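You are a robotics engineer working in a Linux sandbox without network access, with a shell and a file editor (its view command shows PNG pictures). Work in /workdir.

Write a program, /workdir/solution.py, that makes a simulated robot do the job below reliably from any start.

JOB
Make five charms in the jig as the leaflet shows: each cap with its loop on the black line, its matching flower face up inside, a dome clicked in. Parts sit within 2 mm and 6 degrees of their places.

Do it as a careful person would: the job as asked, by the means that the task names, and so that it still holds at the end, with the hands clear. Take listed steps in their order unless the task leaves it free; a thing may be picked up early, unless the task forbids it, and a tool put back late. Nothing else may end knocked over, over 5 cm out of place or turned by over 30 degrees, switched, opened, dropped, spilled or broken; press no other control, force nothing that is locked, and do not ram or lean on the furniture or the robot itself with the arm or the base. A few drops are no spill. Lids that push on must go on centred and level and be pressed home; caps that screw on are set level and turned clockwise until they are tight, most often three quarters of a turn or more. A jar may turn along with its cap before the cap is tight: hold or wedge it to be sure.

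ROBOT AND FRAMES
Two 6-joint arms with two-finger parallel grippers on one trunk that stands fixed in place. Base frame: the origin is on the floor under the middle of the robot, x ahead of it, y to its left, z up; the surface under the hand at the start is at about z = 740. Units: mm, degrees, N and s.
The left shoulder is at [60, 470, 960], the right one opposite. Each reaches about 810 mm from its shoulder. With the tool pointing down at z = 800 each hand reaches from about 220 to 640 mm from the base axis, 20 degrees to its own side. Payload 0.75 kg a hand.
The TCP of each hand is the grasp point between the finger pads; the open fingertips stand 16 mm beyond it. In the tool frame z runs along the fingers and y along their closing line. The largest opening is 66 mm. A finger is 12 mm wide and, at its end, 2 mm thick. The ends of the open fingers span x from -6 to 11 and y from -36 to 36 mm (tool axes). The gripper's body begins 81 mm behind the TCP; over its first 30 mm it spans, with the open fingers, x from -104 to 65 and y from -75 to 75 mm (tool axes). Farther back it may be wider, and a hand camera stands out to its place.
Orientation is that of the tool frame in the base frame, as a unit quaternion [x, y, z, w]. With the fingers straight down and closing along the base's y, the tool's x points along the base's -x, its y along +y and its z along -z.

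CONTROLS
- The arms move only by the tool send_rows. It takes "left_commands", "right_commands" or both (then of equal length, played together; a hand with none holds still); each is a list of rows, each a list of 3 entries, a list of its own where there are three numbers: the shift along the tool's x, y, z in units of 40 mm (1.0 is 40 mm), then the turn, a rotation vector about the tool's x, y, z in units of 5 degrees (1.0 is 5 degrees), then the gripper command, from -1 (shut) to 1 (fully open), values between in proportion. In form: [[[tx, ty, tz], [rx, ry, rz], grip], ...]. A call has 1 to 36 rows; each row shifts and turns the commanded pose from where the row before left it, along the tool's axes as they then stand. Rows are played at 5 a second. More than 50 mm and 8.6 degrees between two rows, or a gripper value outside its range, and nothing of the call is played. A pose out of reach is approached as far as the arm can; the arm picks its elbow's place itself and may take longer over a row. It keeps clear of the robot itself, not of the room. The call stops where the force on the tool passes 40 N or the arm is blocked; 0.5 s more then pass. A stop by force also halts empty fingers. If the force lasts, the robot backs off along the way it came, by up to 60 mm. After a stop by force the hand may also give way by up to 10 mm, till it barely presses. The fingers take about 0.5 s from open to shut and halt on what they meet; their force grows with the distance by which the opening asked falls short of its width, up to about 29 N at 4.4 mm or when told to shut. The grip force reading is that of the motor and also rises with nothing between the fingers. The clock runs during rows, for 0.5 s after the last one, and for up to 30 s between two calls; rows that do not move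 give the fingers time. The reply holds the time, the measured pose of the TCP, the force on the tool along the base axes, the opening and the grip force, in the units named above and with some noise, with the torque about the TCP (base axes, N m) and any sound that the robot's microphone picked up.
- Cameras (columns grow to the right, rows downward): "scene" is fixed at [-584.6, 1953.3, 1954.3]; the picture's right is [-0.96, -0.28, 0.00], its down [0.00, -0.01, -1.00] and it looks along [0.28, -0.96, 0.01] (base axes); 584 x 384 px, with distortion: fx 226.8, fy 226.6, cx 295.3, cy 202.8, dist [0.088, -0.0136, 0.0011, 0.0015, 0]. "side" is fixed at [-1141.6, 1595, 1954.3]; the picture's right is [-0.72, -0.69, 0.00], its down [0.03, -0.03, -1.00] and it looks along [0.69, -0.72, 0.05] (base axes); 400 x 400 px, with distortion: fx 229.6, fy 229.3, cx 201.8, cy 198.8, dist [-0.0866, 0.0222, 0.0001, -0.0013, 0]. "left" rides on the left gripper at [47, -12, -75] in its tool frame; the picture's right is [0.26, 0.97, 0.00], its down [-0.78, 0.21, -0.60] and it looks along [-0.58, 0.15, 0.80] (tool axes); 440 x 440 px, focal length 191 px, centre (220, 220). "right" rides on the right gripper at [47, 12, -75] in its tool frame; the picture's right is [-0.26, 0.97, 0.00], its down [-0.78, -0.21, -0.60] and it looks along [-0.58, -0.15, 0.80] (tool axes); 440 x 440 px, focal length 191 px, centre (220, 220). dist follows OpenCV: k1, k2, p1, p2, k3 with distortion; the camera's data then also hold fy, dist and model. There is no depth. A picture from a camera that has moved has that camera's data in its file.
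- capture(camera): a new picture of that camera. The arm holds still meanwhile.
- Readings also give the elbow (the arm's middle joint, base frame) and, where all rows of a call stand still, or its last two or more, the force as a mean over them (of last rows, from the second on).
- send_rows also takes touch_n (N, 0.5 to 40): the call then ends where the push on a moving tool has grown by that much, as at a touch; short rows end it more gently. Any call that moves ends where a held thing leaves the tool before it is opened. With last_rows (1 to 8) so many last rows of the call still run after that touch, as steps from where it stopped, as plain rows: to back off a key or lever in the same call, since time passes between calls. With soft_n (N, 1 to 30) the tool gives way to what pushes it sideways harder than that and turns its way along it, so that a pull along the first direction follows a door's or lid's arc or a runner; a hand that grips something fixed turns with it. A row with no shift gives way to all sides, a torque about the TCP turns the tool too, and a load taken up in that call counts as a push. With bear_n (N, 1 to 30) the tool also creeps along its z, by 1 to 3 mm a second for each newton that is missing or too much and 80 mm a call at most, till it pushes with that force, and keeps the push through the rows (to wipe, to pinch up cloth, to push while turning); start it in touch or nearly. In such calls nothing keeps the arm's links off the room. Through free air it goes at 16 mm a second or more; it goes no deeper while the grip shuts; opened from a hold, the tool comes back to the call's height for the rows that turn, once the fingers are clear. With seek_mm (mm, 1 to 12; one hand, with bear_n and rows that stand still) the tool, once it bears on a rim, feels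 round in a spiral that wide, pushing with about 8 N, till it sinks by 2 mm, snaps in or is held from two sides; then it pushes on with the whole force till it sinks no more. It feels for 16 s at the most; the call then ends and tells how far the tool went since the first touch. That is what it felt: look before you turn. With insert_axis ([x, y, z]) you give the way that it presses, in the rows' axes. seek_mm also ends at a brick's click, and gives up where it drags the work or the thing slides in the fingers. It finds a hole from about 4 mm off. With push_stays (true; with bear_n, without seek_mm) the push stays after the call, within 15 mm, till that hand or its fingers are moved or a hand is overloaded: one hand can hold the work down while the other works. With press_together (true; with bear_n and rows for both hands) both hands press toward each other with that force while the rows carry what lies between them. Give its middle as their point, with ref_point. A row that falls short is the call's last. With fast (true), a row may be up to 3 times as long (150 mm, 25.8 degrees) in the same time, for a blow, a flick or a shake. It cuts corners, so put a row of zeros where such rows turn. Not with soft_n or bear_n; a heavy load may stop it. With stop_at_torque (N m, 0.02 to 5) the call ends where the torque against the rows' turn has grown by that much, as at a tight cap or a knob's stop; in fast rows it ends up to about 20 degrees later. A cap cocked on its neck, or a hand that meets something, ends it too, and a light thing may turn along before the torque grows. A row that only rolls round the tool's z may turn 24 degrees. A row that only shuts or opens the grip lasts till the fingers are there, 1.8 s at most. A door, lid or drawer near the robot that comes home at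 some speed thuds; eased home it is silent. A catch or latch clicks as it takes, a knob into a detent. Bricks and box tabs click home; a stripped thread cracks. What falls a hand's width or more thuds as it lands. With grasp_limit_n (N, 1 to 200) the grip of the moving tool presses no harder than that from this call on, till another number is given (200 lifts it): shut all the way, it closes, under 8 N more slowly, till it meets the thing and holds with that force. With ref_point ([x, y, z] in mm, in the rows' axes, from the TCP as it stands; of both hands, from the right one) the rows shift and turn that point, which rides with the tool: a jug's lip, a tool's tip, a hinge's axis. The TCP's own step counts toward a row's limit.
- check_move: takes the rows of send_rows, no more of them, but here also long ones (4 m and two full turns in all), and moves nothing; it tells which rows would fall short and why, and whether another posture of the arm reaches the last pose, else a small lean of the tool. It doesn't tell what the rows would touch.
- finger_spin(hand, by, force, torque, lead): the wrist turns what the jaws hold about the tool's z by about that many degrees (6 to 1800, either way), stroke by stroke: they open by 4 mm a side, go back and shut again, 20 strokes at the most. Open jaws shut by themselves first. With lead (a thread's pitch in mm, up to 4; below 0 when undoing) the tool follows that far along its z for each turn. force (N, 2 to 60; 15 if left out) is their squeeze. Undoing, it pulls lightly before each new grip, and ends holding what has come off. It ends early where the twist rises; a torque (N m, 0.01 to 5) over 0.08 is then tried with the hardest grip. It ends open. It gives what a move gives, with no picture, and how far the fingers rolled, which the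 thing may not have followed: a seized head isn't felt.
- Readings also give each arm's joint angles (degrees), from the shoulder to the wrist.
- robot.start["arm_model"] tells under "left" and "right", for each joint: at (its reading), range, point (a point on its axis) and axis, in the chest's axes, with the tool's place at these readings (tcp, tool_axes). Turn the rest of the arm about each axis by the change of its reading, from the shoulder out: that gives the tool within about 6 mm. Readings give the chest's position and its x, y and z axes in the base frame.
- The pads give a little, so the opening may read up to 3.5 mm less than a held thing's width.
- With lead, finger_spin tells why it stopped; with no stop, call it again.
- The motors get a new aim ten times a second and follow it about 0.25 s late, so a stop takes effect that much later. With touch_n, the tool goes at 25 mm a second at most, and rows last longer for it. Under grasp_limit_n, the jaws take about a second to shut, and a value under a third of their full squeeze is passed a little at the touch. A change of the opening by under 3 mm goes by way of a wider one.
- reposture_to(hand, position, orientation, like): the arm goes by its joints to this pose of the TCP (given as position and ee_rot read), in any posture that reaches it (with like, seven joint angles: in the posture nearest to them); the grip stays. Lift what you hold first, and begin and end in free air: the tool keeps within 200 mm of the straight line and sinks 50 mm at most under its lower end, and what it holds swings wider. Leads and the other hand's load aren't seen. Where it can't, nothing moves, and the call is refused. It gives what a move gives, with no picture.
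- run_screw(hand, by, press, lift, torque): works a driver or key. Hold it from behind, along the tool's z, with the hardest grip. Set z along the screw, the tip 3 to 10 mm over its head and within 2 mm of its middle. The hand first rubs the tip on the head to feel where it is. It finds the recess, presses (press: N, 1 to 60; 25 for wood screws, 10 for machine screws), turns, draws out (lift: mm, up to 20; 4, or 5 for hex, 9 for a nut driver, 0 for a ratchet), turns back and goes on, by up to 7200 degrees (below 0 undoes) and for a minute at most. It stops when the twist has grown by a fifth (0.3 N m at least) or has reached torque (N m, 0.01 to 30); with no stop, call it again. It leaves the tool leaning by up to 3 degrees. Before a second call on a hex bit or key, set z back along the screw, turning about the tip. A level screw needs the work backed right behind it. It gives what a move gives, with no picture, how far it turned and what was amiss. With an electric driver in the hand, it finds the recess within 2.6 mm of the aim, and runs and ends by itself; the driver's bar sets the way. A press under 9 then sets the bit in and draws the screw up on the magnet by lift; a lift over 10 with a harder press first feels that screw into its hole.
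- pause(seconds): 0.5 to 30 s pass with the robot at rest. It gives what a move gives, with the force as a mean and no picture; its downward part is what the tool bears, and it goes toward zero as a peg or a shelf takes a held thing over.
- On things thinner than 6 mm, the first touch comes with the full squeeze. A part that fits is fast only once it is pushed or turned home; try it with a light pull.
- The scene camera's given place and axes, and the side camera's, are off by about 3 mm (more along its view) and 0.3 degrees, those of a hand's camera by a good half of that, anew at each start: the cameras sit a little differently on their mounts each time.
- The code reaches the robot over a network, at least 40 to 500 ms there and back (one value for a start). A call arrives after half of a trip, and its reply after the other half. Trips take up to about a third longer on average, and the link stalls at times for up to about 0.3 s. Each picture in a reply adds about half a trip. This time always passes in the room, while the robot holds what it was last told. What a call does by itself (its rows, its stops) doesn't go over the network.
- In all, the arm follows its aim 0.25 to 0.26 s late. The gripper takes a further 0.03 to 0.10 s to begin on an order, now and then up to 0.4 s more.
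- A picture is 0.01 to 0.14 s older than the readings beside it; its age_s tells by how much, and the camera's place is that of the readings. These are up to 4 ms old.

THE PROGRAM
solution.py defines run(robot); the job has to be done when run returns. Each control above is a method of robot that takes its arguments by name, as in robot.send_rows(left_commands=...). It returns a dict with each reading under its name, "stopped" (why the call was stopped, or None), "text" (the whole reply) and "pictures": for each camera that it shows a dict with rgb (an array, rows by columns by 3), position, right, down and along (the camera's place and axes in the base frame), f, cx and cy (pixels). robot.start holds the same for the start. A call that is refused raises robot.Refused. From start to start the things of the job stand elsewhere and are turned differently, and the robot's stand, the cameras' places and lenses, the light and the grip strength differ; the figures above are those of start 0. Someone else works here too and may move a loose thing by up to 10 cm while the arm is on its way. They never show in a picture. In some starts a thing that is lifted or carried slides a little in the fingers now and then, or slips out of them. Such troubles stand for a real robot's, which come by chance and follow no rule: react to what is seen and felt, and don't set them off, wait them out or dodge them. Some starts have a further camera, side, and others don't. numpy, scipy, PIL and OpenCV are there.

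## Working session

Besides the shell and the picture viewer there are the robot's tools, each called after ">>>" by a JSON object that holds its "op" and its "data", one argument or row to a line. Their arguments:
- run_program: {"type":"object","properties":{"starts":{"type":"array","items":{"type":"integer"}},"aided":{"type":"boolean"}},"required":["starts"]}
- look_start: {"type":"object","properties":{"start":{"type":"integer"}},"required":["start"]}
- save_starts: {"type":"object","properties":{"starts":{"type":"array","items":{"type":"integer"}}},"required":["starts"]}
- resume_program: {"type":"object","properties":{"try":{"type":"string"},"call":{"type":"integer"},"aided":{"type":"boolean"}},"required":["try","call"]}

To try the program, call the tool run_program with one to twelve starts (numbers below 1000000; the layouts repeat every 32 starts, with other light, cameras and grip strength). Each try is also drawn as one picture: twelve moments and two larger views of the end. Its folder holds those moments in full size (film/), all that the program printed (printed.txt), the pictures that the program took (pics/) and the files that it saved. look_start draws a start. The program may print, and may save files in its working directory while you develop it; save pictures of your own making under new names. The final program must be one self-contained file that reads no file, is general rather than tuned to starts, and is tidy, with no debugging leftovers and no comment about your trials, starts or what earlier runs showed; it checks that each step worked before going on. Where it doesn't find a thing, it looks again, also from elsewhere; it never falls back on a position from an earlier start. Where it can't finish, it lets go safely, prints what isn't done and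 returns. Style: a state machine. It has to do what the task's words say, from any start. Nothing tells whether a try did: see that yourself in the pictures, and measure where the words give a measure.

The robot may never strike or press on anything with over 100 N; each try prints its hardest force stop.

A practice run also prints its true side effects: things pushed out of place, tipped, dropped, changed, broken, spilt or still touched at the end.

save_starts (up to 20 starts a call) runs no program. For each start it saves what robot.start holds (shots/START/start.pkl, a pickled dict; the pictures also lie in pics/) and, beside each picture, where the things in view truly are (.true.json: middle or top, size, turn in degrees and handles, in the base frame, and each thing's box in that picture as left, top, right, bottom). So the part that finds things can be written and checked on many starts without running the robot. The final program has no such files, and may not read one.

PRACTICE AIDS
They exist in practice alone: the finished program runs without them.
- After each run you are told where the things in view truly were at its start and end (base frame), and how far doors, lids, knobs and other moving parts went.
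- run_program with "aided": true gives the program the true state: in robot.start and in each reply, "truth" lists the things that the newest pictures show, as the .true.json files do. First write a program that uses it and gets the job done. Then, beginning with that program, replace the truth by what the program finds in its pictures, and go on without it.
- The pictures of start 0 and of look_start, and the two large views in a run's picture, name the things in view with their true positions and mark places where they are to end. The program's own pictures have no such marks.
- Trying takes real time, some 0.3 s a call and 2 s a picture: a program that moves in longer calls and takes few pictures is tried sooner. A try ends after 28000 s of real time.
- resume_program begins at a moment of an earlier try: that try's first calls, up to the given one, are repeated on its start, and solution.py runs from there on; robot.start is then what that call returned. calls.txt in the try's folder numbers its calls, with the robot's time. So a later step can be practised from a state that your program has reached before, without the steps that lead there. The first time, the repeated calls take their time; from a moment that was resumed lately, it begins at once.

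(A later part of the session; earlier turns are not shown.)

View /tmp/z.png

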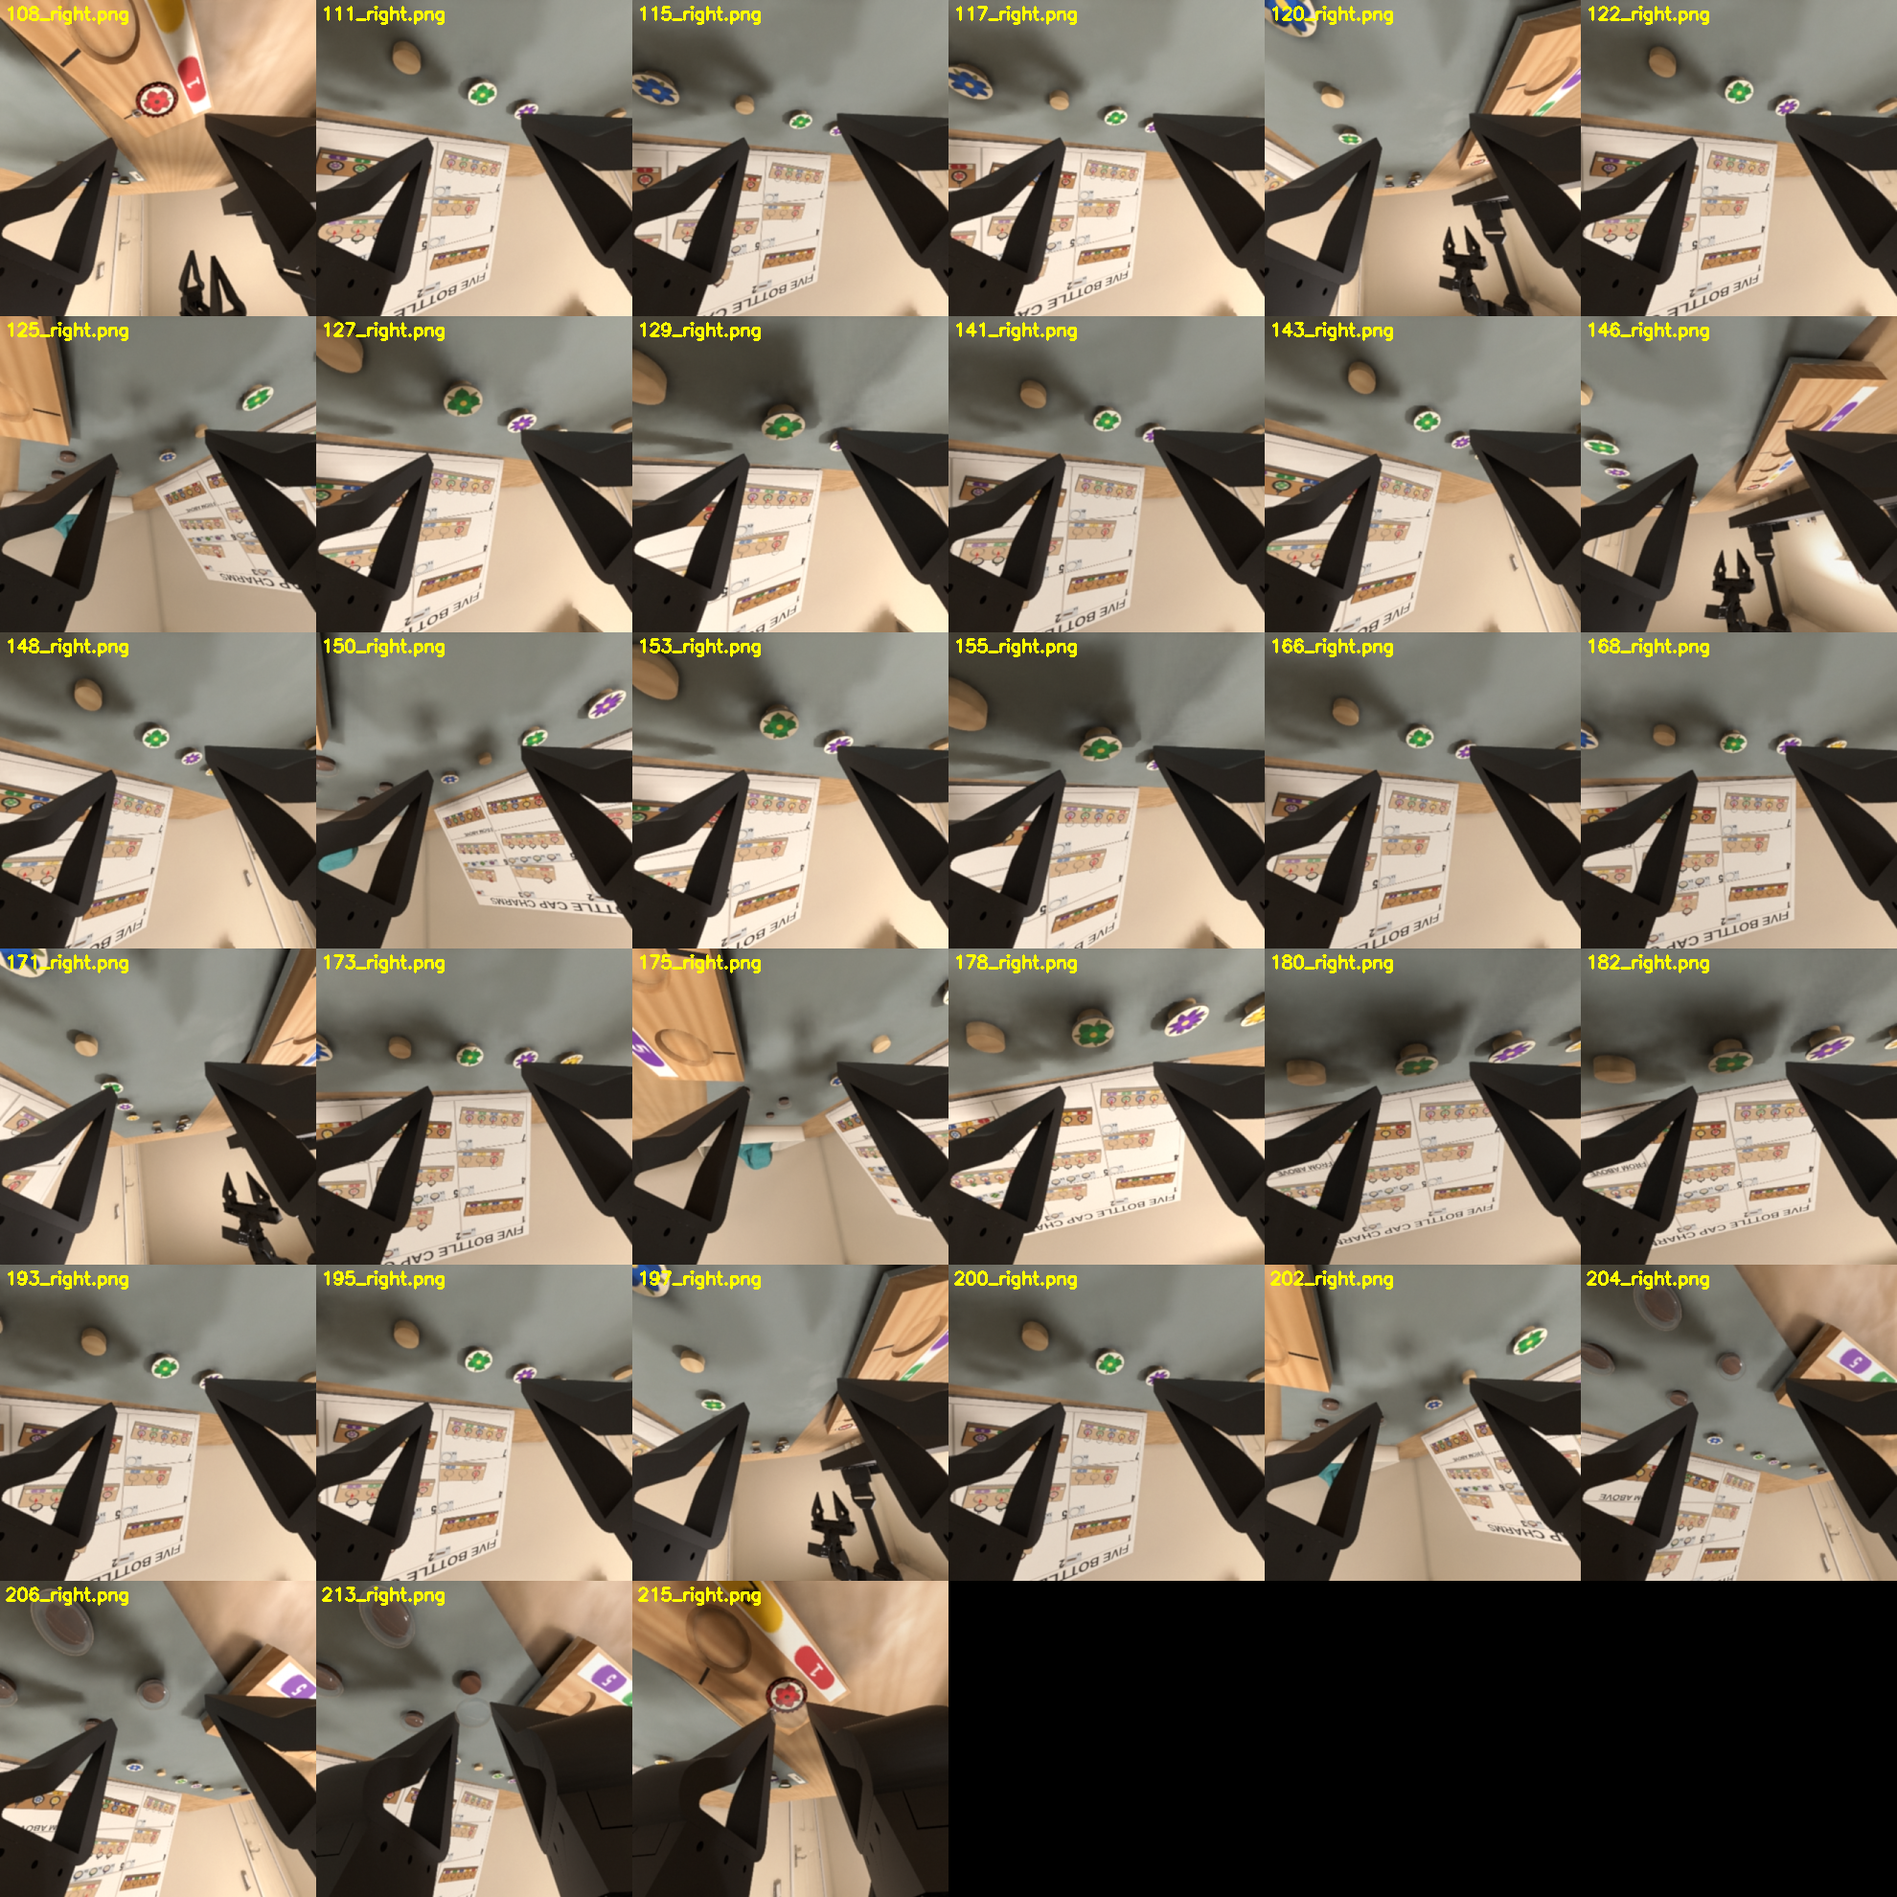

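```bash
cd /workdir; wc -l src/*.py; cat src/c_parts.py
```

```text
  255 src/a_geom.py
  315 src/b_view.py
  358 src/c_parts.py
  183 src/d_arm.py
  124 src/d_plan.py
  750 src/e_task.py
 1985 total

# ---------------------------------------------------------------------------- the parts

# A part's frame lies in the middle of its underside; a cap's loop points along y.
RIM, FLOOR, FLOOR_RADIUS, TEETH, TEETH_RADIUS, TEETH_DEPTH = 6.0, 1.6, 12.72, 21, 14.89, 0.97
LOOP, LOOP_RADIUS = np.array([0.0, 18.8, 5.6]), 3.4
FLOWER_RADIUS, FLOWER_TOP = 12.53, 1.7
DOME_RADIUS, DOME_WALL, DOME_TOP, POST_RADIUS = 12.7, 4.8, 8.0, 8.77
POST_HEIGHT = 8.0
SURE_GLASS = 0.7  # a bare post never looks as glassy
LEVEL = np.r_[5.0, 5.0, 8.0, 1.0, 1.0, 0.01]  # spreads for fits of a round edge: a part that lies flat,
TIPPED = np.r_[5.0, 5.0, 5.0, 10.0, 10.0, 0.01]  # one that may be tipped,
HELD = np.r_[1.0, 1.0, 1.0, 2.0, 2.0, 0.01]  # one that sits in the fingers as it was taken,
LEANING = np.r_[5.0, 5.0, 8.0, 15.0, 15.0, 0.01]  # one that may lean on something,
ASKEW = np.r_[5.0, 5.0, 2.0, 8.0, 8.0, 0.01]  # one that lies in or on a cap,
SEATED = np.r_[2.0, 2.0, 0.3, 0.5, 0.5, 0.01]  # and one that rests in the jig


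@dataclass(frozen=True)
class Kind:
    name: str
    width: float  # across the fingers
    gauge: float  # what the opening reads when they hold it
    waist: float  # height at which it is held
    toe: float  # height to which the fingers' lowest corner reaches
    seat: float  # height of its place over the pocket's floor
    clearance: float  # height of the fingers over that floor when they let it go
    squeeze: float  # N


CAP = Kind("cap", 31.2, 30.8, 5.8, 2.8, 0.0, POCKET_DEPTH + 1.5, 12.0)
FLOWER = Kind("flower", 25.4, 24.0, 0.85, -2.2, FLOOR, RIM + 2.0, 6.0)
DOME = Kind("dome", 25.4, 24.4, 2.8, -0.8, FLOOR + FLOWER_TOP, RIM + 2.7, 12.0)


@dataclass(eq=False)
class Part:
    kind: Kind
    colour: int  # None for a dome
    pose: np.ndarray
    merit: float = 0.0  # how clearly it was seen
    footing: float = -POST_HEIGHT  # height of the surface round it, in its own frame
    lining: float = FLOOR  # height of the pale floor or flower in a cap
    turn_known: bool = False  # whether a cap's loop has been seen
    tilt_known: bool = False  # whether it has been put down flat, or looked at from several sides
    rays: list = field(default_factory=list)  # of its sightings: the arm, its joints, and eye and part in its tool frame

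    @property
    def place(self):
        return self.pose[:3, 3]

    @property
    def on_post(self):
        return self.footing == -POST_HEIGHT


def toward_eye(points, eye):
    """How squarely the outside of a part at these points faces the camera, from -1 to 1."""
    return unit(points * (1, 1, 0)) @ unit(eye)


def over_rim(points, eye):
    """Whether these points inside a cap show over its rim."""
    crossing = points + (eye - points) * (RIM - points[:, 2:]) / (eye[2] - points[:, 2:])
    return np.hypot(crossing[:, 0], crossing[:, 1]) < TEETH_RADIUS - 1.2


def floor_model(colour, height=FLOOR):
    edges = arc((0, 0, height), FLOOR_RADIUS, 48, LABEL_RGB[colour] - WHITE_RGB)
    return lambda eye: edges[over_rim(edges.points, eye)]


def teeth_edges(view, t):
    """The cap's toothed outline, where it stands against the background."""
    def outline(teeth):
        angles, radii = 2 * np.pi * teeth / TEETH, TEETH_RADIUS + TEETH_DEPTH * (4 * np.abs(teeth % 1 - 0.5) - 1)
        return np.c_[radii * np.cos(angles), radii * np.sin(angles), np.full(len(teeth), RIM)]
    teeth = (np.arange(TEETH)[:, None] + (0.16, 0.34, 0.66, 0.84)).ravel()
    points, eye = outline(teeth), view.eye(t)
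    away = bearing(-eye)
    wall = np.median(view.colours_at(carry(t, ring(13.8, RIM - 1.3, 12, away - 60, away + 60))), 0)
    contrast = view.colours_at(carry(t, points * (1.2, 1.2, 1))) - wall
    edges = Edges(points, unit(outline(teeth + 0.01) - points), contrast / (np.abs(contrast).sum(1, keepdims=True) + 1))
    return edges[toward_eye(points, eye) < 0.2]


def teeth_turn(view, t):
    """The small turn about its axis that brings the model's teeth onto those in the picture."""
    edges = teeth_edges(view, t)
    points = ring(TEETH_RADIUS, RIM, 8 * TEETH)
    pixels = view.project(carry(t, points))
    use = view.sees(pixels) & (toward_eye(points, view.eye(t)) < 0.2)
    wall = -view.colours(pixels) @ np.median(edges.contrast, 0)
    wall -= np.convolve(np.r_[wall[-4:], wall, wall[:3]], np.ones(8) / 8, "valid")
    return np.degrees(np.angle((use * wall * np.exp(1j * TEETH * np.arctan2(points[:, 1], points[:, 0]))).sum())) / TEETH


def loop_colours(view, t, turns, spokes, offsets):
    """The log colours at these offsets from the loop's wire, for the cap at t turned by each of these angles,
    and for which turns that place shows."""
    axes = np.array([about_z(angle).T for angle in turns])
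    pixels = np.array([view.project(carry(t, (LOOP + spokes * (LOOP_RADIUS + d)) @ axes)) for d in offsets])
    return np.log(view.colours(pixels) + 12), view.sees(pixels).mean((0, 2)) > 0.7


def fit_cap(view, cap, spread, shift):
    """A cap's pose. Its turn is fitted only up to whole teeth, and a known one is kept where they show badly."""
    floor = floor_model(cap.colour, cap.lining)
    rough = view.fit(floor, cap.pose, spread, shift, (4, 3, 2))
    if rough.support < 0.6:
        return rough
    t = rough.pose @ pose(about_z(teeth_turn(view, rough.pose)))
    teeth = teeth_edges(view, t)
    fine = view.fit(lambda eye: floor(eye) + teeth, t, np.r_[spread[:5], 5.0], 0, (1.5, 1.5, 1.5))
    return rough if cap.turn_known and fine.support < 0.85 else fine


def find_loop(view, t, teeth=TEETH // 2):
    """t turned by at most so many whole teeth so that its loop is where the picture has it; None if that isn't clear."""
    turns = np.arange(-teeth, teeth + 1) * 360 / TEETH
    (inner, wire, outer), seen = loop_colours(view, t, turns, ring(1, 0, 16, -30, 210), (-1.8, 0, 1.8))
    ridge = np.maximum(wire - np.maximum(inner, outer), 0.5 * (np.minimum(inner, outer) - wire)).max(-1)
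    strengths = seen * np.sort(np.clip(ridge, 0, 0.25), 1)[:, :12].mean(1)
    second, best = np.sort(strengths)[-2:]
    return t @ pose(about_z(turns[np.argmax(strengths)])) if best > max(0.03, 1.6 * second) else None


def seated_cap(view, cap):
    """The pose of a cap in a pocket. Its teeth show badly there, so its turn is read from the grey loop on the wood."""
    fit = view.fit(floor_model(cap.colour, cap.lining), cap.pose, SEATED, 4, (3, 2, 1.5))
    if fit.support < 0.7:
        return None
    turns, flanks = np.arange(-180, 180, 0.5), np.vstack([ring(1, 0, 8, -35, 55), ring(1, 0, 8, 125, 215)])
    colours, seen = loop_colours(view, fit.pose, turns, flanks, (0, 1, 2, 3))
    colours -= np.median(colours[3], axis=1, keepdims=True)
    grey, dark = np.tanh(colours @ (-1, 0, 1) / 0.15).mean(-1), np.tanh(np.maximum(-colours.mean(-1), 0) / 0.3).mean(-1)
    merit = seen * (grey[0] + 0.5 * grey[1] - grey[2] - dark[2]) * np.where(np.abs(turns) < 28, 1.0, 0.35)
    near = np.abs(turns - turns[np.argmax(merit)]) < 10
    weights = np.maximum(merit[near] - 0.85 * merit.max() - 0.15 * np.median(merit[near]), 0) + 1e-9
    return fit.pose @ pose(about_z(np.average(turns[near], weights=weights)))


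def flower_model(eye):
    return arc((0, 0, FLOWER_TOP), FLOWER_RADIUS, 48, DARKER)


def post_model(eye):
    edges = arc((0, 0, 0), POST_RADIUS, 48, np.array([-1.5, 1, 1]))
    return edges[toward_eye(edges.points, eye * (1, 1, 0)) < 0.15]


def dome_merit(view, t, shifts, count=36):
    """How well the outline of a clear dome shows at t, shifted by each of these in its own axes.

    The outline may be brighter or darker than what is behind it, so only its roughness counts,
    against that of the background just outside.
    """
    spokes, eyes = ring(DOME_RADIUS, 0, count), view.eye(t) - shifts
    far = unit(eyes) @ spokes.T < DOME_RADIUS ** 2 / np.linalg.norm(eyes, axis=1, keepdims=True)
    points = shifts[:, None] + spokes + far[..., None] * (0, 0, DOME_WALL)
    pixels = view.project(carry(t, points))
    along = unit(view.project(carry(t, points + 0.01 * np.cross((0, 0, 1), spokes))) - pixels)
    outward = along[..., ::-1] * (-1, 1)
    deep, inner, a, b, c = (sum(view.shades(pixels + d * outward + k * along) for k in (-1.2, 0, 1.2)) / 3
                            for d in (-1.6, -0.3, 1.2, 2.7, 4.2))
    slope = (c - a) / 3
    rough = np.maximum(np.abs(inner - a + 1.5 * slope), np.abs(deep - a + 2.8 * slope))
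    calm = 1.5 * np.abs(a - 2 * b + c)
    seen = view.sees(pixels + 2 * outward) & view.sees(pixels - outward)
    return (seen * (rough - calm) / (rough + calm + 0.03)).sum(1) / np.maximum(seen.sum(1), count / 2)


def glint(view, t):
    """The strength of the brightest small spot on a dome at t: its glass mirrors the lamps."""
    pixels = view.project(carry(t, np.vstack([ring(radius, DOME_WALL + 1, 64) for radius in np.arange(0.5, 12.5, 0.6)])))
    return float((view.spots(pixels) * view.sees(pixels)).max())


def along_ray(view, t, across, depths):
    """Shifts of t, in its own axes: a square of these ticks at each of these heights along the camera's ray."""
    ray = view.eye(t) / view.eye(t)[2]
    return np.array([(x, y, 0) for x in across for y in across]) + np.asarray(depths)[:, None, None] * ray


def fit_dome(view, t, spread):
    """A dome's pose from its outline alone; only its place is fitted."""
    across, depths = np.linspace(-2.5, 2.5, 26) * min(spread[0], 2.4), np.linspace(-2, 2, 9) * min(spread[2], 4)
    shifts = along_ray(view, t, across, depths).reshape(-1, 3)
    merit = dome_merit(view, t, shifts)
    weight = 40 * merit - 0.5 * np.square(shifts / spread[:3]).sum(1)
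    best = int(np.argmax(weight))
    weight = np.exp(weight - weight[best])
    return Fit(t @ pose(None, weight @ shifts / weight.sum()), float(merit[best]), 0, None)


def glassiness(view, t):
    """How clearly a dome shows at t, by its outline and its glint."""
    return fit_dome(view, t, np.r_[0.6, 0.6, 1.5]).support + glint(view, t)


def refit(view, part, spread, shift=6):
    """The part's pose in this view, starting from where it is thought to be; None if it doesn't show there."""
    if part.kind is CAP:
        fit, least = fit_cap(view, part, spread, shift), 0.72
    elif part.kind is FLOWER:
        fit, least = view.fit(flower_model, part.pose, spread, shift, (3, 2, 1.5, 1.5)), 0.65
    elif part.on_post:
        fit, least = view.fit(post_model, part.pose, spread, shift, (3, 2, 1.5, 1.5), 0.02), 0.7
    else:
        fit, least = fit_dome(view, part.pose, spread), 0.3
    return fit.pose if fit.support > least else None


def fit_leaning(views, part):
    """The pose of a cap or a flower that may lean any way; None if it doesn't show.

    To one view a round edge looks alike when it leans toward the camera or away from it; the other views decide.
    """
    model = flower_model if part.kind is FLOWER else floor_model(part.colour, part.lining)
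    level, options = pose(about_z(bearing(part.pose[:3, 0])), part.place), []
    views = [view for view in views if view.sees(view.project(carry(level, ring(FLOWER_RADIUS)))).mean() > 0.6]
    for view, tipping in itertools.product(views, np.vstack([np.zeros(3), ring(28, 0, 6)])):
        fit = view.fit(model, level @ pose(turn(tipping)), LEANING, 12, (6, 4, 3, 2, 1.5))
        if fit.support > 0.7 and fit.pose[2, 2] > 0.5:
            fits = [other.fit(model, fit.pose, HELD, 3, (2, 1.5)) for other in views]
            changes = np.array([difference(fit.pose, other.pose) for other in fits])
            supports = np.array([other.support for other in fits])
            agreement = (supports - 0.01 * np.square(changes / HELD).sum(1)).mean()
            options.append((agreement, varied(fit.pose, np.average(changes, 0, supports + 1e-9))))
    agreement, t = max(options, key=lambda option: option[0], default=(0, None))
    return t if agreement > 0.55 else None


# ---------------------------------------------------------------------------- spotting parts

CHROMA_AXES = np.array([1.0, -0.5 + 0.866j, -0.5 - 0.866j], np.complex64)
TINTS, BROWN = (2.0, 50.0, -148.0, 133.0, -74.0), 22.0  # directions of chroma
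TINT_WIDTHS = (24.0, 28.0, 40.0, 48.0, 38.0)
PETAL_TINTS = (0.32, 0.32, 0.15, 0.15, 0.15)  # at least; the wooden posts are a little red and yellow too
BLEED = 0.45  # how much of the background's colour runs into a cap's thin wall


def chroma(rgb):
    """Hue and saturation as a complex number, whatever the strength of the light."""
    return np.log(rgb + 10) @ CHROMA_AXES


def tint(chromas, direction, width=24.0):
    """How strongly colours lean toward this direction and no other; it is about halved at width degrees off."""
    turned = chromas * np.complex64(np.exp(-1j * np.radians(direction)))
    return np.maximum(turned.real - np.abs(turned.imag) * 24 / width, 0)


def middling(chromas):
    return np.median(chromas.real) + 1j * np.median(chromas.imag)


def colours_round(view, t, radius, z):
    return view.colours_at(carry(t, ring(radius, z, 16)))


class Chart:
    """A view's chroma redrawn from straight above, for things at one level."""
    MARGIN = 18  # cells
    CELL = 1.5

    def __init__(self, view, level):
        eye = view.camera[:3, 3]
        half = 1.5 * (eye[2] - level) + self.MARGIN * self.CELL
        ticks = np.arange(-half, half, self.CELL)
        self.points = np.stack(np.broadcast_arrays(eye[0] + ticks, eye[1] + ticks[:, None], level), -1)
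        pixels = view.project(self.points)
        self.chroma = chroma(view.colours(pixels))
        self.free = view.sees(pixels) & (unit(eye - self.points)[..., 2] > 0.55)

    def _around(self, image, radius, count=12):
        size = len(image) - 2 * self.MARGIN
        corners = self.MARGIN + (ring(radius, 0, count)[:, :2] / self.CELL).round().astype(int)
        return np.array([image[j:j + size, i:i + size] for i, j in corners])

    def around(self, radius):
        """For each cell, the chroma on a circle round it."""
        return self._around(self.chroma, radius)

    def peaks(self, merits, least):
        """The places round which the merit is high in most directions, as (merit, point)."""
        merit = np.sort(merits * self._around(self.free, 14), 0)[2:7].mean(0).astype(np.float32)
        top = (merit > least) & (merit == cv2.dilate(merit, np.ones((17, 17))))
        return zip(merit[top], self._around(self.points, 0, 1)[0][top])


def shows_flower(view, t, colour, least=0.15):
    """Whether a flower of this colour lies face up at t."""
    petals, margin = (chroma(colours_round(view, t, radius, FLOWER_TOP)) for radius in (5.5, 11.2))
    return np.median(tint(petals - margin[np.argsort(np.abs(margin))[:8]].mean(), TINTS[colour])) > least


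def looks_right(view, part):
    """Whether the colours in and round a fitted part are those of its kind."""
    if part.kind is FLOWER:
        return shows_flower(view, part.pose, part.colour, PETAL_TINTS[part.colour])
    if part.kind is CAP:
        floor, behind = colours_round(view, part.pose, 10.5, part.lining), colours_round(view, part.pose, 20.0, RIM)
        walls = np.array([colours_round(view, part.pose, *at) for at in ((13.2, 3), (13.7, 4), (14.2, 5), (14.8, 5.5))])
        wall, pale = walls[np.argmin(walls.sum(-1), 0), np.arange(len(floor))], middling(chroma(floor))
        own = middling(chroma(wall) - pale - BLEED * (chroma(behind) - pale))
        return (abs(wrap(np.degrees(np.angle(own)) - TINTS[part.colour])) < TINT_WIDTHS[part.colour] and abs(own) > 0.14
                and abs(pale) < 0.4 and np.median(floor.min(-1)) > 2 * np.median(wall.min(-1)))
    post, beside = (colours_round(view, part.pose, radius, 0) for radius in (5.0, 17.0))
    brown = np.sort(tint(chroma(post), BROWN))[2] > np.sort(tint(chroma(beside), BROWN))[-4] + 0.04
    dimmed = np.median(post) < 1.15 * np.median(beside)
    return np.sort(np.abs(chroma(post)))[-3] < 0.55 and glassiness(view, part.pose) > (0.5 if brown and dimmed else 0.8)


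def spot_parts(view, level, fallen=False):
    """The parts that this view shows at about that level: all kinds on their posts, or fallen caps and flowers."""
    chart, found = Chart(view, level), []

    def consider(kind, colour, height, peaks):
        for merit, point in peaks:
            guess = Part(kind, colour, pose(None, point - (0, 0, height)), float(merit))
            part = replace(guess, pose=refit(view, guess, LEVEL, 4))
            if part.pose is None and fallen:
                part.pose = fit_leaning([view], guess)
            if part.pose is not None and looks_right(view, part):
                if kind is CAP and (turned := find_loop(view, part.pose)) is not None:
                    part.pose = turned
                found.append(replace(part, merit=glassiness(view, part.pose)) if kind is DOME else part)

    middle, beside = chart.around(5.5), chart.around(16)
    bleed = middle + BLEED * (chart.around(22) - middle)
    walls = np.array([chart.around(radius) - bleed for radius in (12, 13.5, 15, 16.5)])
    for colour, (direction, width, least) in enumerate(zip(TINTS, TINT_WIDTHS, PETAL_TINTS)):
        consider(CAP, colour, 4.0, chart.peaks(tint(walls, direction, width).max(0) * (np.abs(middle) < 0.4), 0.08))
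        consider(FLOWER, colour, FLOWER_TOP, chart.peaks(tint(middle, direction) - tint(beside, direction), 0.7 * least))
    if not fallen:
        consider(DOME, None, 0.0, chart.peaks(tint(chart.around(4), BROWN) - tint(beside, BROWN), 0.06))
    return found


def spot_loose_domes(views, surface):
    """The upright domes on the plane of the pose surface, within about 100 mm of its origin.

    An outline counts only where most of the views also show a glint.
    """
    ticks = np.arange(-100, 100, 0.7)
    shifts = np.stack(np.broadcast_arrays(ticks, ticks[:, None], 0.0), -1)
    disc = cv2.getStructuringElement(cv2.MORPH_ELLIPSE, (31, 31))
    tops = [view.project(carry(surface, shifts + (0, 0, DOME_WALL + 1))) for view in views]
    sparkle = np.median([cv2.dilate(view.spots(top) * view.sees(top), disc) for view, top in zip(views, tops)], 0)
    merit, outline, likely = np.minimum(sparkle, 0.6) / 2, np.zeros_like(sparkle), sparkle > 0.13
    if not likely.any():
        return []
    for view in views:
        outline[likely] = dome_merit(view, surface, shifts[likely])
        merit += cv2.GaussianBlur(cv2.dilate(outline, np.ones((3, 3))), (0, 0), 0.7) / len(views)
    top = (merit > 0.5) & (merit == cv2.dilate(merit, disc))
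    return [Part(DOME, None, surface @ pose(None, shift), float(value), 0.0) for shift, value in zip(shifts[top], merit[top])]
```

```bash
cd /workdir; sed -n 1,215p src/e_task.py; cat build.sh; cat spy.py; ls
```

```text
# ---------------------------------------------------------------------------- the job

class State(Enum):
    """Each state has a method of Job by the same name, which returns the next state."""
    WAKE = auto()
    CALIBRATE = auto()
    CHOOSE = auto()
    SEARCH = auto()
    EXAMINE = auto()
    APPROACH = auto()
    GRASP = auto()
    CARRY = auto()
    PLACE = auto()
    SET_DOWN = auto()
    CHECK_CAP = auto()
    CHECK_FLOWER = auto()
    CENTRE = auto()
    PRESS = auto()
    RECOVER = auto()
    FINISH = auto()
    DONE = auto()


@dataclass
class Charm:
    """What is known to be in one pocket."""
    cap: np.ndarray = None  # its pose in the jig's frame, once it sits there
    skew: float = 0.0  # how far its loop is off the line
    flower: bool = False
    dome: bool = False  # laid in
    clicked: bool = False
    reviewed: bool = False
    abandoned: bool = False

    def lacks(self, kind):
        return self.cap is None if kind is CAP else not self.flower if kind is FLOWER else not self.clicked


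LEAFLET = [(0, CAP), (0, FLOWER), (0, DOME)] + [(pocket, kind) for kind in (CAP, FLOWER, DOME) for pocket in (1, 2, 3, 4)]
# Views of the jig that bring every joint into play: mm along it, distance, swing and lean.
CALIBRATION_VIEWS = ((0, 130, 0, 20), (-50, 90, 55, 12), (0, 120, 105, 0), (40, 130, 25, 28), (-40, 70, 0, 35),
                     (-30, 100, 0, -8), (30, 60, -25, 20), (50, 90, -55, 12), (0, 120, -105, 0))
SEARCH_POINTS = [np.array([x, y, TABLE + POST_LEVEL]) for x in (630, 480, 330) for y in range(-330, 331, 110)]
RELAY_SPOTS = list(itertools.product((270, 300, 335, 370), range(-240, 241, 40)))
FAR_EDGE = 700.0  # of the hands' work; the leaflet, with its pictures of parts, stands beyond it
MOST_SETBACKS, MOST_STATES = 8, 900
MOST_SKEW = 3.8


def pocket_pose(pocket):
    return pose(None, (pocket_x(pocket), POCKET_Y, -POCKET_DEPTH))


class Job:
    def __init__(self, robot):
        self.robot, self.calibration = robot, Calibration()
        self.sounds = []  # heard since the last part was taken
        self.arms = {side: Arm(robot, side, self.calibration, self.sounds) for side in SIDES}
        self.arm = None  # the one in use; the other is parked
        self.calibrated = set()
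        self.charms = [Charm() for _ in COLOURS]
        self.pocket, self.kind = LEAFLET[0]  # the step at hand
        self.setbacks = Counter()
        self.sightings, self.posts = [], []  # loose parts, and the places of emptied posts
        self.misses = []  # where the hand has gone for a part since it last held one
        self.lost_at = None  # where the part of this step was last had
        self.lost_domes = []  # where domes were last had that weren't found again at once
        self.part, self.grip = None, None  # the part at hand, and the tool's pose in its frame
        self.held = None  # its pose in the tool frame
        self.turn = TURNS[0]  # how a round part is to be turned in its seat
        self.failed_grips = []
        self.jig = None  # as last seen by the arm in use

    def run(self):
        state, count = State.WAKE, 0
        while state is not State.DONE:
            count += 1
            try:
                state = getattr(self, state.name.lower())()
            except (Setback, self.robot.Refused, np.linalg.LinAlgError) as setback:
                self.complain(setback)
                state = State.DONE if state is State.FINISH else State.RECOVER
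            if count > MOST_STATES and state is not State.DONE:
                state = State.FINISH
        self.report()

    def complain(self, trouble):
        print(f"{COLOURS[self.pocket].capitalize()} {self.kind.name}: {trouble}.")
        self.setbacks[self.pocket, self.kind] += 1

    def report(self):
        faults = [f"the {kind.name} of the {COLOURS[pocket]} charm" for pocket, kind in LEAFLET if self.charms[pocket].lacks(kind)]
        faults += [f"the {colour} cap's loop is off its line" for colour, charm in zip(COLOURS, self.charms) if abs(charm.skew) > 6]
        print("Not done: " + "; ".join(faults) + "." if faults else "All five charms are made.")

    # ------------------------------------------------------------------ moving and looking

    @property
    def charm(self):
        return self.charms[self.pocket]

    @property
    def tries(self):
        """How often the step at hand has gone wrong."""
        return self.setbacks[self.pocket, self.kind]

    @property
    def filled(self):
        return [pocket for pocket, charm in enumerate(self.charms) if charm.cap is not None]

    @property
    def safe_level(self):
        """A height at which the fingertips and what they hold pass over everything."""
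        if self.jig is None:
            return JIG_TOP + 50
        return max(carry(self.jig, (x, y, 0))[2] for x in (-140, 140) for y in (-36, 36)) + (24 if self.held is not None else 32)

    @staticmethod
    def parking(side):
        return tool_with_tip(leaning(30 * MIRROR[side], 0), (300, -330 * MIRROR[side], 900))

    def use(self, side):
        if self.arm is not None and self.arm.side != side:
            self.arm.travel(self.parking(self.arm.side), self.safe_level)
            self.jig = self.calibration.jig
        self.arm = self.arms[side]

    def go(self, goal):
        self.arm.travel(goal, self.safe_level)

    def look_at(self, point, distance, swing=0.0):
        """A view of point from the nearer arm, or from the one that holds a part."""
        if self.held is None:
            self.use(min(SIDES, key=lambda side: flat_distance(point, SHOULDER[side]) - 40 * (self.arms[side] is self.arm)))
            self.arm.grip = FULL_OPENING
        goal = viewpoint(self.arm.side, point, distance, swing)
        self.go(goal if self.jig is None else above(goal, beyond(self.safe_level - 10, tip_of(goal)[2])))
        return self.arm.look()

    def look_round(self, point):
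        """Views of point from four sides."""
        views = []
        for ahead, swing in ((0, 0), (0, 75), (45, 0), (0, -75)):
            forward = unit((point - SHOULDER[self.arm.side]) * (1, 1, 0))
            views.append(self.look_at(point + ahead * forward, 55, swing + 15 * (self.tries % 3 - 1)))
            self.see_jig(views[-1])
        return views

    def see_jig(self, view):
        """Takes the jig's pose from this view if it shows there."""
        if self.held is not None:
            view.hide(carry(view.tool @ self.held, np.vstack([ring(17, 0, 12), ring(17, DOME_TOP, 12)])))
        fit = fit_jig(view, self.calibration.jig, self.filled)
        if fit is None or tilt_of(fit.pose) > 20 or abs(fit.pose[2, 3] - JIG_TOP) > 40:
            return False
        if self.calibration.jig is None:
            self.calibration.forget_jig(fit.pose)
        seen = inverse(view.tool) @ fit.pose
        self.calibration.learn(self.arm.side, self.arm.q, seen, fit.covariance)
        view.tool = self.arm.tool
        self.jig = view.tool @ seen
        return True

    def find_jig(self):
        last = np.array([420.0, 0.0, JIG_TOP]) if self.jig is None else self.jig[:3, 3]
        for point in [last] + sorted(SEARCH_POINTS, key=lambda point: flat_distance(point, last)):
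            if self.see_jig(self.look_at(point, 150)):
                return
        raise Setback("the jig isn't to be seen")

    def look_into_pocket(self, swing=0.0):
        """A close view of this step's pocket; with no swing, from where the hand is if that will do."""
        for _ in range(3):
            place = self.seat()[:3, 3]
            there = not swing and norm(self.arm.tip - place) < 45 and self.arm.opening > FULL_OPENING - 3
            view = self.arm.look() if there and flat_distance(self.arm.tip, place) < 12 else self.look_at(place, 35, swing)
            if not self.see_jig(view):
                self.find_jig()
            elif norm(self.seat()[:3, 3] - place) < 20:
                return view
        raise Setback("its pocket isn't to be seen")

    def pocket_at(self, place, within=7.0):
        """The pocket in or over which this place lies, if any."""
        return next((k for k in range(5) if flat_distance(place, (self.jig @ pocket_pose(k))[:3, 3]) < within), None)

    def on_jig(self, place):
        local = carry(inverse(self.jig), place)
        return bool((np.abs(local[:2]) < JIG_HALF + 3).all() and local[2] > -7)

    def footing_of(self, part):
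        """The height of the surface round a part: it sits in a pocket or on a post, leans on something or lies flat."""
        if self.on_jig(part.place):
            return POCKET_DEPTH if part.kind is CAP and self.pocket_at(part.place) is not None else 0.0
        if tilt_of(part.pose) > 8:
            return -tilt_of(part.pose) / 12
        return 0.0 if part.place[2] < self.post_level(part.place) - 5.5 else -POST_HEIGHT

    def post_level(self, near):
        """The height of the posts' tops, on which all parts begin."""
        places = sorted(self.posts + [part.place for part in self.sightings], key=lambda place: flat_distance(place, near))
        return np.median([place[2] for place in places[:9]]) if places else TABLE + POST_LEVEL

    def surfaces_at(self, point):
        """The planes on which a part may have fallen near point: the table, the board, and the jig if that is near."""
        planes = [pose(None, (*point[:2], self.post_level(point) - depth)) for depth in (POST_LEVEL, POST_HEIGHT)]
        on_jig = self.jig @ pose(None, carry(inverse(self.jig), point) * (1, 1, 0))
        return planes, [on_jig] if jig_distance(self.jig, point) < 100 else []

    def is_loose(self, part):
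        pocket = self.pocket_at(part.place)
        if pocket is not None and (pocket in self.filled or part.merit < 0.22):
            return False
#!/bin/bash
cat src/[a-e]_*.py "$@" > solution.py && python3 -c "import ast;ast.parse(open('solution.py').read())" && python3 -m pyflakes solution.py 2>/dev/null | head


# ---- development log
import pickle,time as _time,traceback as _tb
np.set_printoptions(precision=2,suppress=True,linewidth=170)
SPY=[];TAG=[''];JOB=[None];NOW=[0.0]
_read0,_look0,_init0=Arm._read,Arm.look,Job.__init__
def _truth(r):
    t=r.get('truth')
    if not t: return None
    if isinstance(t,dict): t=t.get('things',t)
    try: return [(x['name'],x['centre'],x['yaw'],x.get('tilt')) for x in t if any(k in x['name'] for k in ('cap','disc','dome','jig'))]
    except Exception: return t
LAST=[None]
def _read1(a,r):
    _read0(a,r);s=a.side;NOW[0]=r['time']
    if hasattr(a,'aim'): SPY.append(dict(what='rows',tag=TAG[0],side=s,t=r['time'],real=_time.time(),aim=a.aim.copy(),q=a.q,lag={k:v.copy() for k,v in a.lag.items()},tool=a.tool,f=np.array(r[s+'_ft_force']),tq=np.array(r[s+'_ft_torque']),w=a.opening,gf=r[s+'_grasp_force'],grip=a.grip,stopped=r['stopped'],truth=_truth(r),text='\n'.join(l for l in r['text'].splitlines() if not l.startswith(('left_','right_','time','chest','head pan','right joints','left joints')))))
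def _look1(a):
    v=_look0(a);j=JOB[0];p=j.part
    SPY.append(dict(what='look',tag=TAG[0],side=a.side,t=NOW[0],real=_time.time(),q=a.q,tool=v.tool,w=a.opening,rgb=cv2.imencode('.png',(v.rgb/a.gains).round().clip(0,255).astype('u1'))[1],gains=a.gains,mount=v.mount,jig=j.jig,cal=a.calibration.state.copy(),pocket=j.pocket,kind=j.kind.name,held=j.held,part=None if p is None else p.pose,footing=None if p is None else p.footing,cap=j.charm.cap,truth=LAST[0],flower=j.charm.flower,filled=[k for k,c in enumerate(j.charms) if c.cap is not None]));return v
class _Robot:
    def __init__(s,r): s.r=r
    def __getattr__(s,k): return getattr(s.r,k)
    def capture(s,**k):
        x=s.r.capture(**k);LAST[0]=_truth(x);NOW[0]=x.get('time',NOW[0]);return x
def _init1(j,robot): JOB[0]=j;_init0(j,_Robot(robot))
Arm._read,Arm.look,Job.__init__=_read1,_look1,_init1
def note(*a): SPY.append(dict(what='note',tag=TAG[0],t=NOW[0],text=' '.join(str(x) for x in a)))
_print=print
def print(*a): note('PRINT',*a);_print(f'[{NOW[0]:.0f}]',*a)
def _wrap(name):
    f=getattr(Job,name)
    def g(j):
        TAG[0]=name;note('>',name,COLOURS[j.pocket],j.kind.name);r=f(j)
        if name=='approach' and r is State.GRASP: T=j.part.pose@j.grip;note('  ',j.arm.side,'at',j.part.place.round(0),'foot',j.part.footing,'tilt',round(tilt_of(j.part.pose)),'lean',round(np.degrees(np.arcsin(-T[2,0]))),'reach',round(norm(wrist_of(j.arm.side,T))),'q',joints_at(j.arm.side,T).round(0))
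        if name=='carry' and r is State.PLACE: T=j.release_pose(j.turn);note('   reach',round(norm(wrist_of(j.arm.side,T))),'q',joints_at(j.arm.side,T).round(0))
        return r
    setattr(Job,name,g)
for _n in 'wake calibrate choose search examine approach grasp carry place set_down check_cap check_flower centre press recover finish'.split(): _wrap(_n)
_held0=Job.see_held
def _held1(j,v):
    b=j.held;_held0(j,v);note('   held',difference(b,j.held),j.arm.opening)
Job.see_held=_held1
_settle0=Arm.settle
def _settle1(a,goal,tol,point=TIP,*x,**k):
    n=len(SPY);e0=carry(a.tool,point)-carry(goal,point);r=_settle0(a,goal,tol,point,*x,**k);note('   settle',r,len(SPY)-n,e0,carry(a.tool,point)-carry(goal,point));return r
Arm.settle=_settle1
_seated0=seated_cap
def seated_cap(v,cap):
    r=_seated0(v,cap);note('   seated',None if r is None else difference(JOB[0].jig@pocket_pose(cap.colour),r));return r
_run0=run
def run(robot):
    t0=_time.time();c0=_time.process_time()
    try: _run0(robot)
    except Exception: print(_tb.format_exc()[-1200:])
    finally:
        pickle.dump(SPY,open('spy.pkl','wb'));open('notes.txt','w').write('\n'.join(f"{l['t']:6.1f} {l['text']}" for l in SPY if l['what']=='note'))
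        _print('sim',NOW[0],'real',round(_time.time()-t0),'cpu',round(_time.process_time()-c0),'calls',sum(l['what']=='rows' for l in SPY),'looks',sum(l['what']=='look' for l in SPY))
base.py
build.sh
cal1.pkl
capcol.pkl
cases.pkl
dev.py
dump.py
e1.py
e2.py
e3.py
e4.py
ed.py
exp.py
fl.pkl
h2.pkl
held.pkl
hook_drop.py
hook_slip.py
layouts.pkl
ld1.pkl
loopf.pkl
loose.pkl
mont.py
mont_end.py
mount.pkl
pics
post_res.pkl
postdome.pkl
runs
seat.pkl
shots
solution.py
sp.py
sp_res.pkl
spy.py
src
src_019
src_020
src_024
src_025
src_027
start0
t1.py
t_ap.py
t_bias.py
t_bias2.py
t_c0.py
t_c1.py
t_c2.py
t_c3.py
t_cl.py
t_col.py
t_cr.py
t_cv.py
t_cv2.py
t_d0.py
t_d1.py
t_dm.py
t_dm2.py
t_e0.py
t_e1.py
t_e2.py
t_e3.py
t_e4.py
t_end.py
t_f.py
t_fing.py
t_fl.py
t_g.py
t_h.py
t_h2.py
t_h3.py
t_h4.py
t_j.py
t_j2.py
t_jig.py
t_k.py
t_k2.py
t_k3.py
t_kin.py
t_ld0.py
t_ld1.py
t_ld2.py
t_log.py
t_mk.py
t_oc.py
t_p0.py
t_p1.py
t_p2.py
t_p3.py
t_p4.py
t_p5.py
t_p6.py
t_p7.py
t_p8.py
t_pd.py
t_plan.py
t_post.py
t_post2.py
t_q.py
t_r.py
t_rel.py
t_s.py
t_s2.py
t_seat.py
t_set.py
t_sk.py
t_sl.py
t_smoke.py
t_sp.py
t_sp2.py
t_st.py
t_tp.py
t_tr.py
t_tri.py
t_w.py
t_w2.py
t_w3.py
t_w4.py
t_w5.py
t_w6.py
t_w7.py
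t_x.py
t_x2.py
t_y.py
t_z.py
v
vis0.py
```

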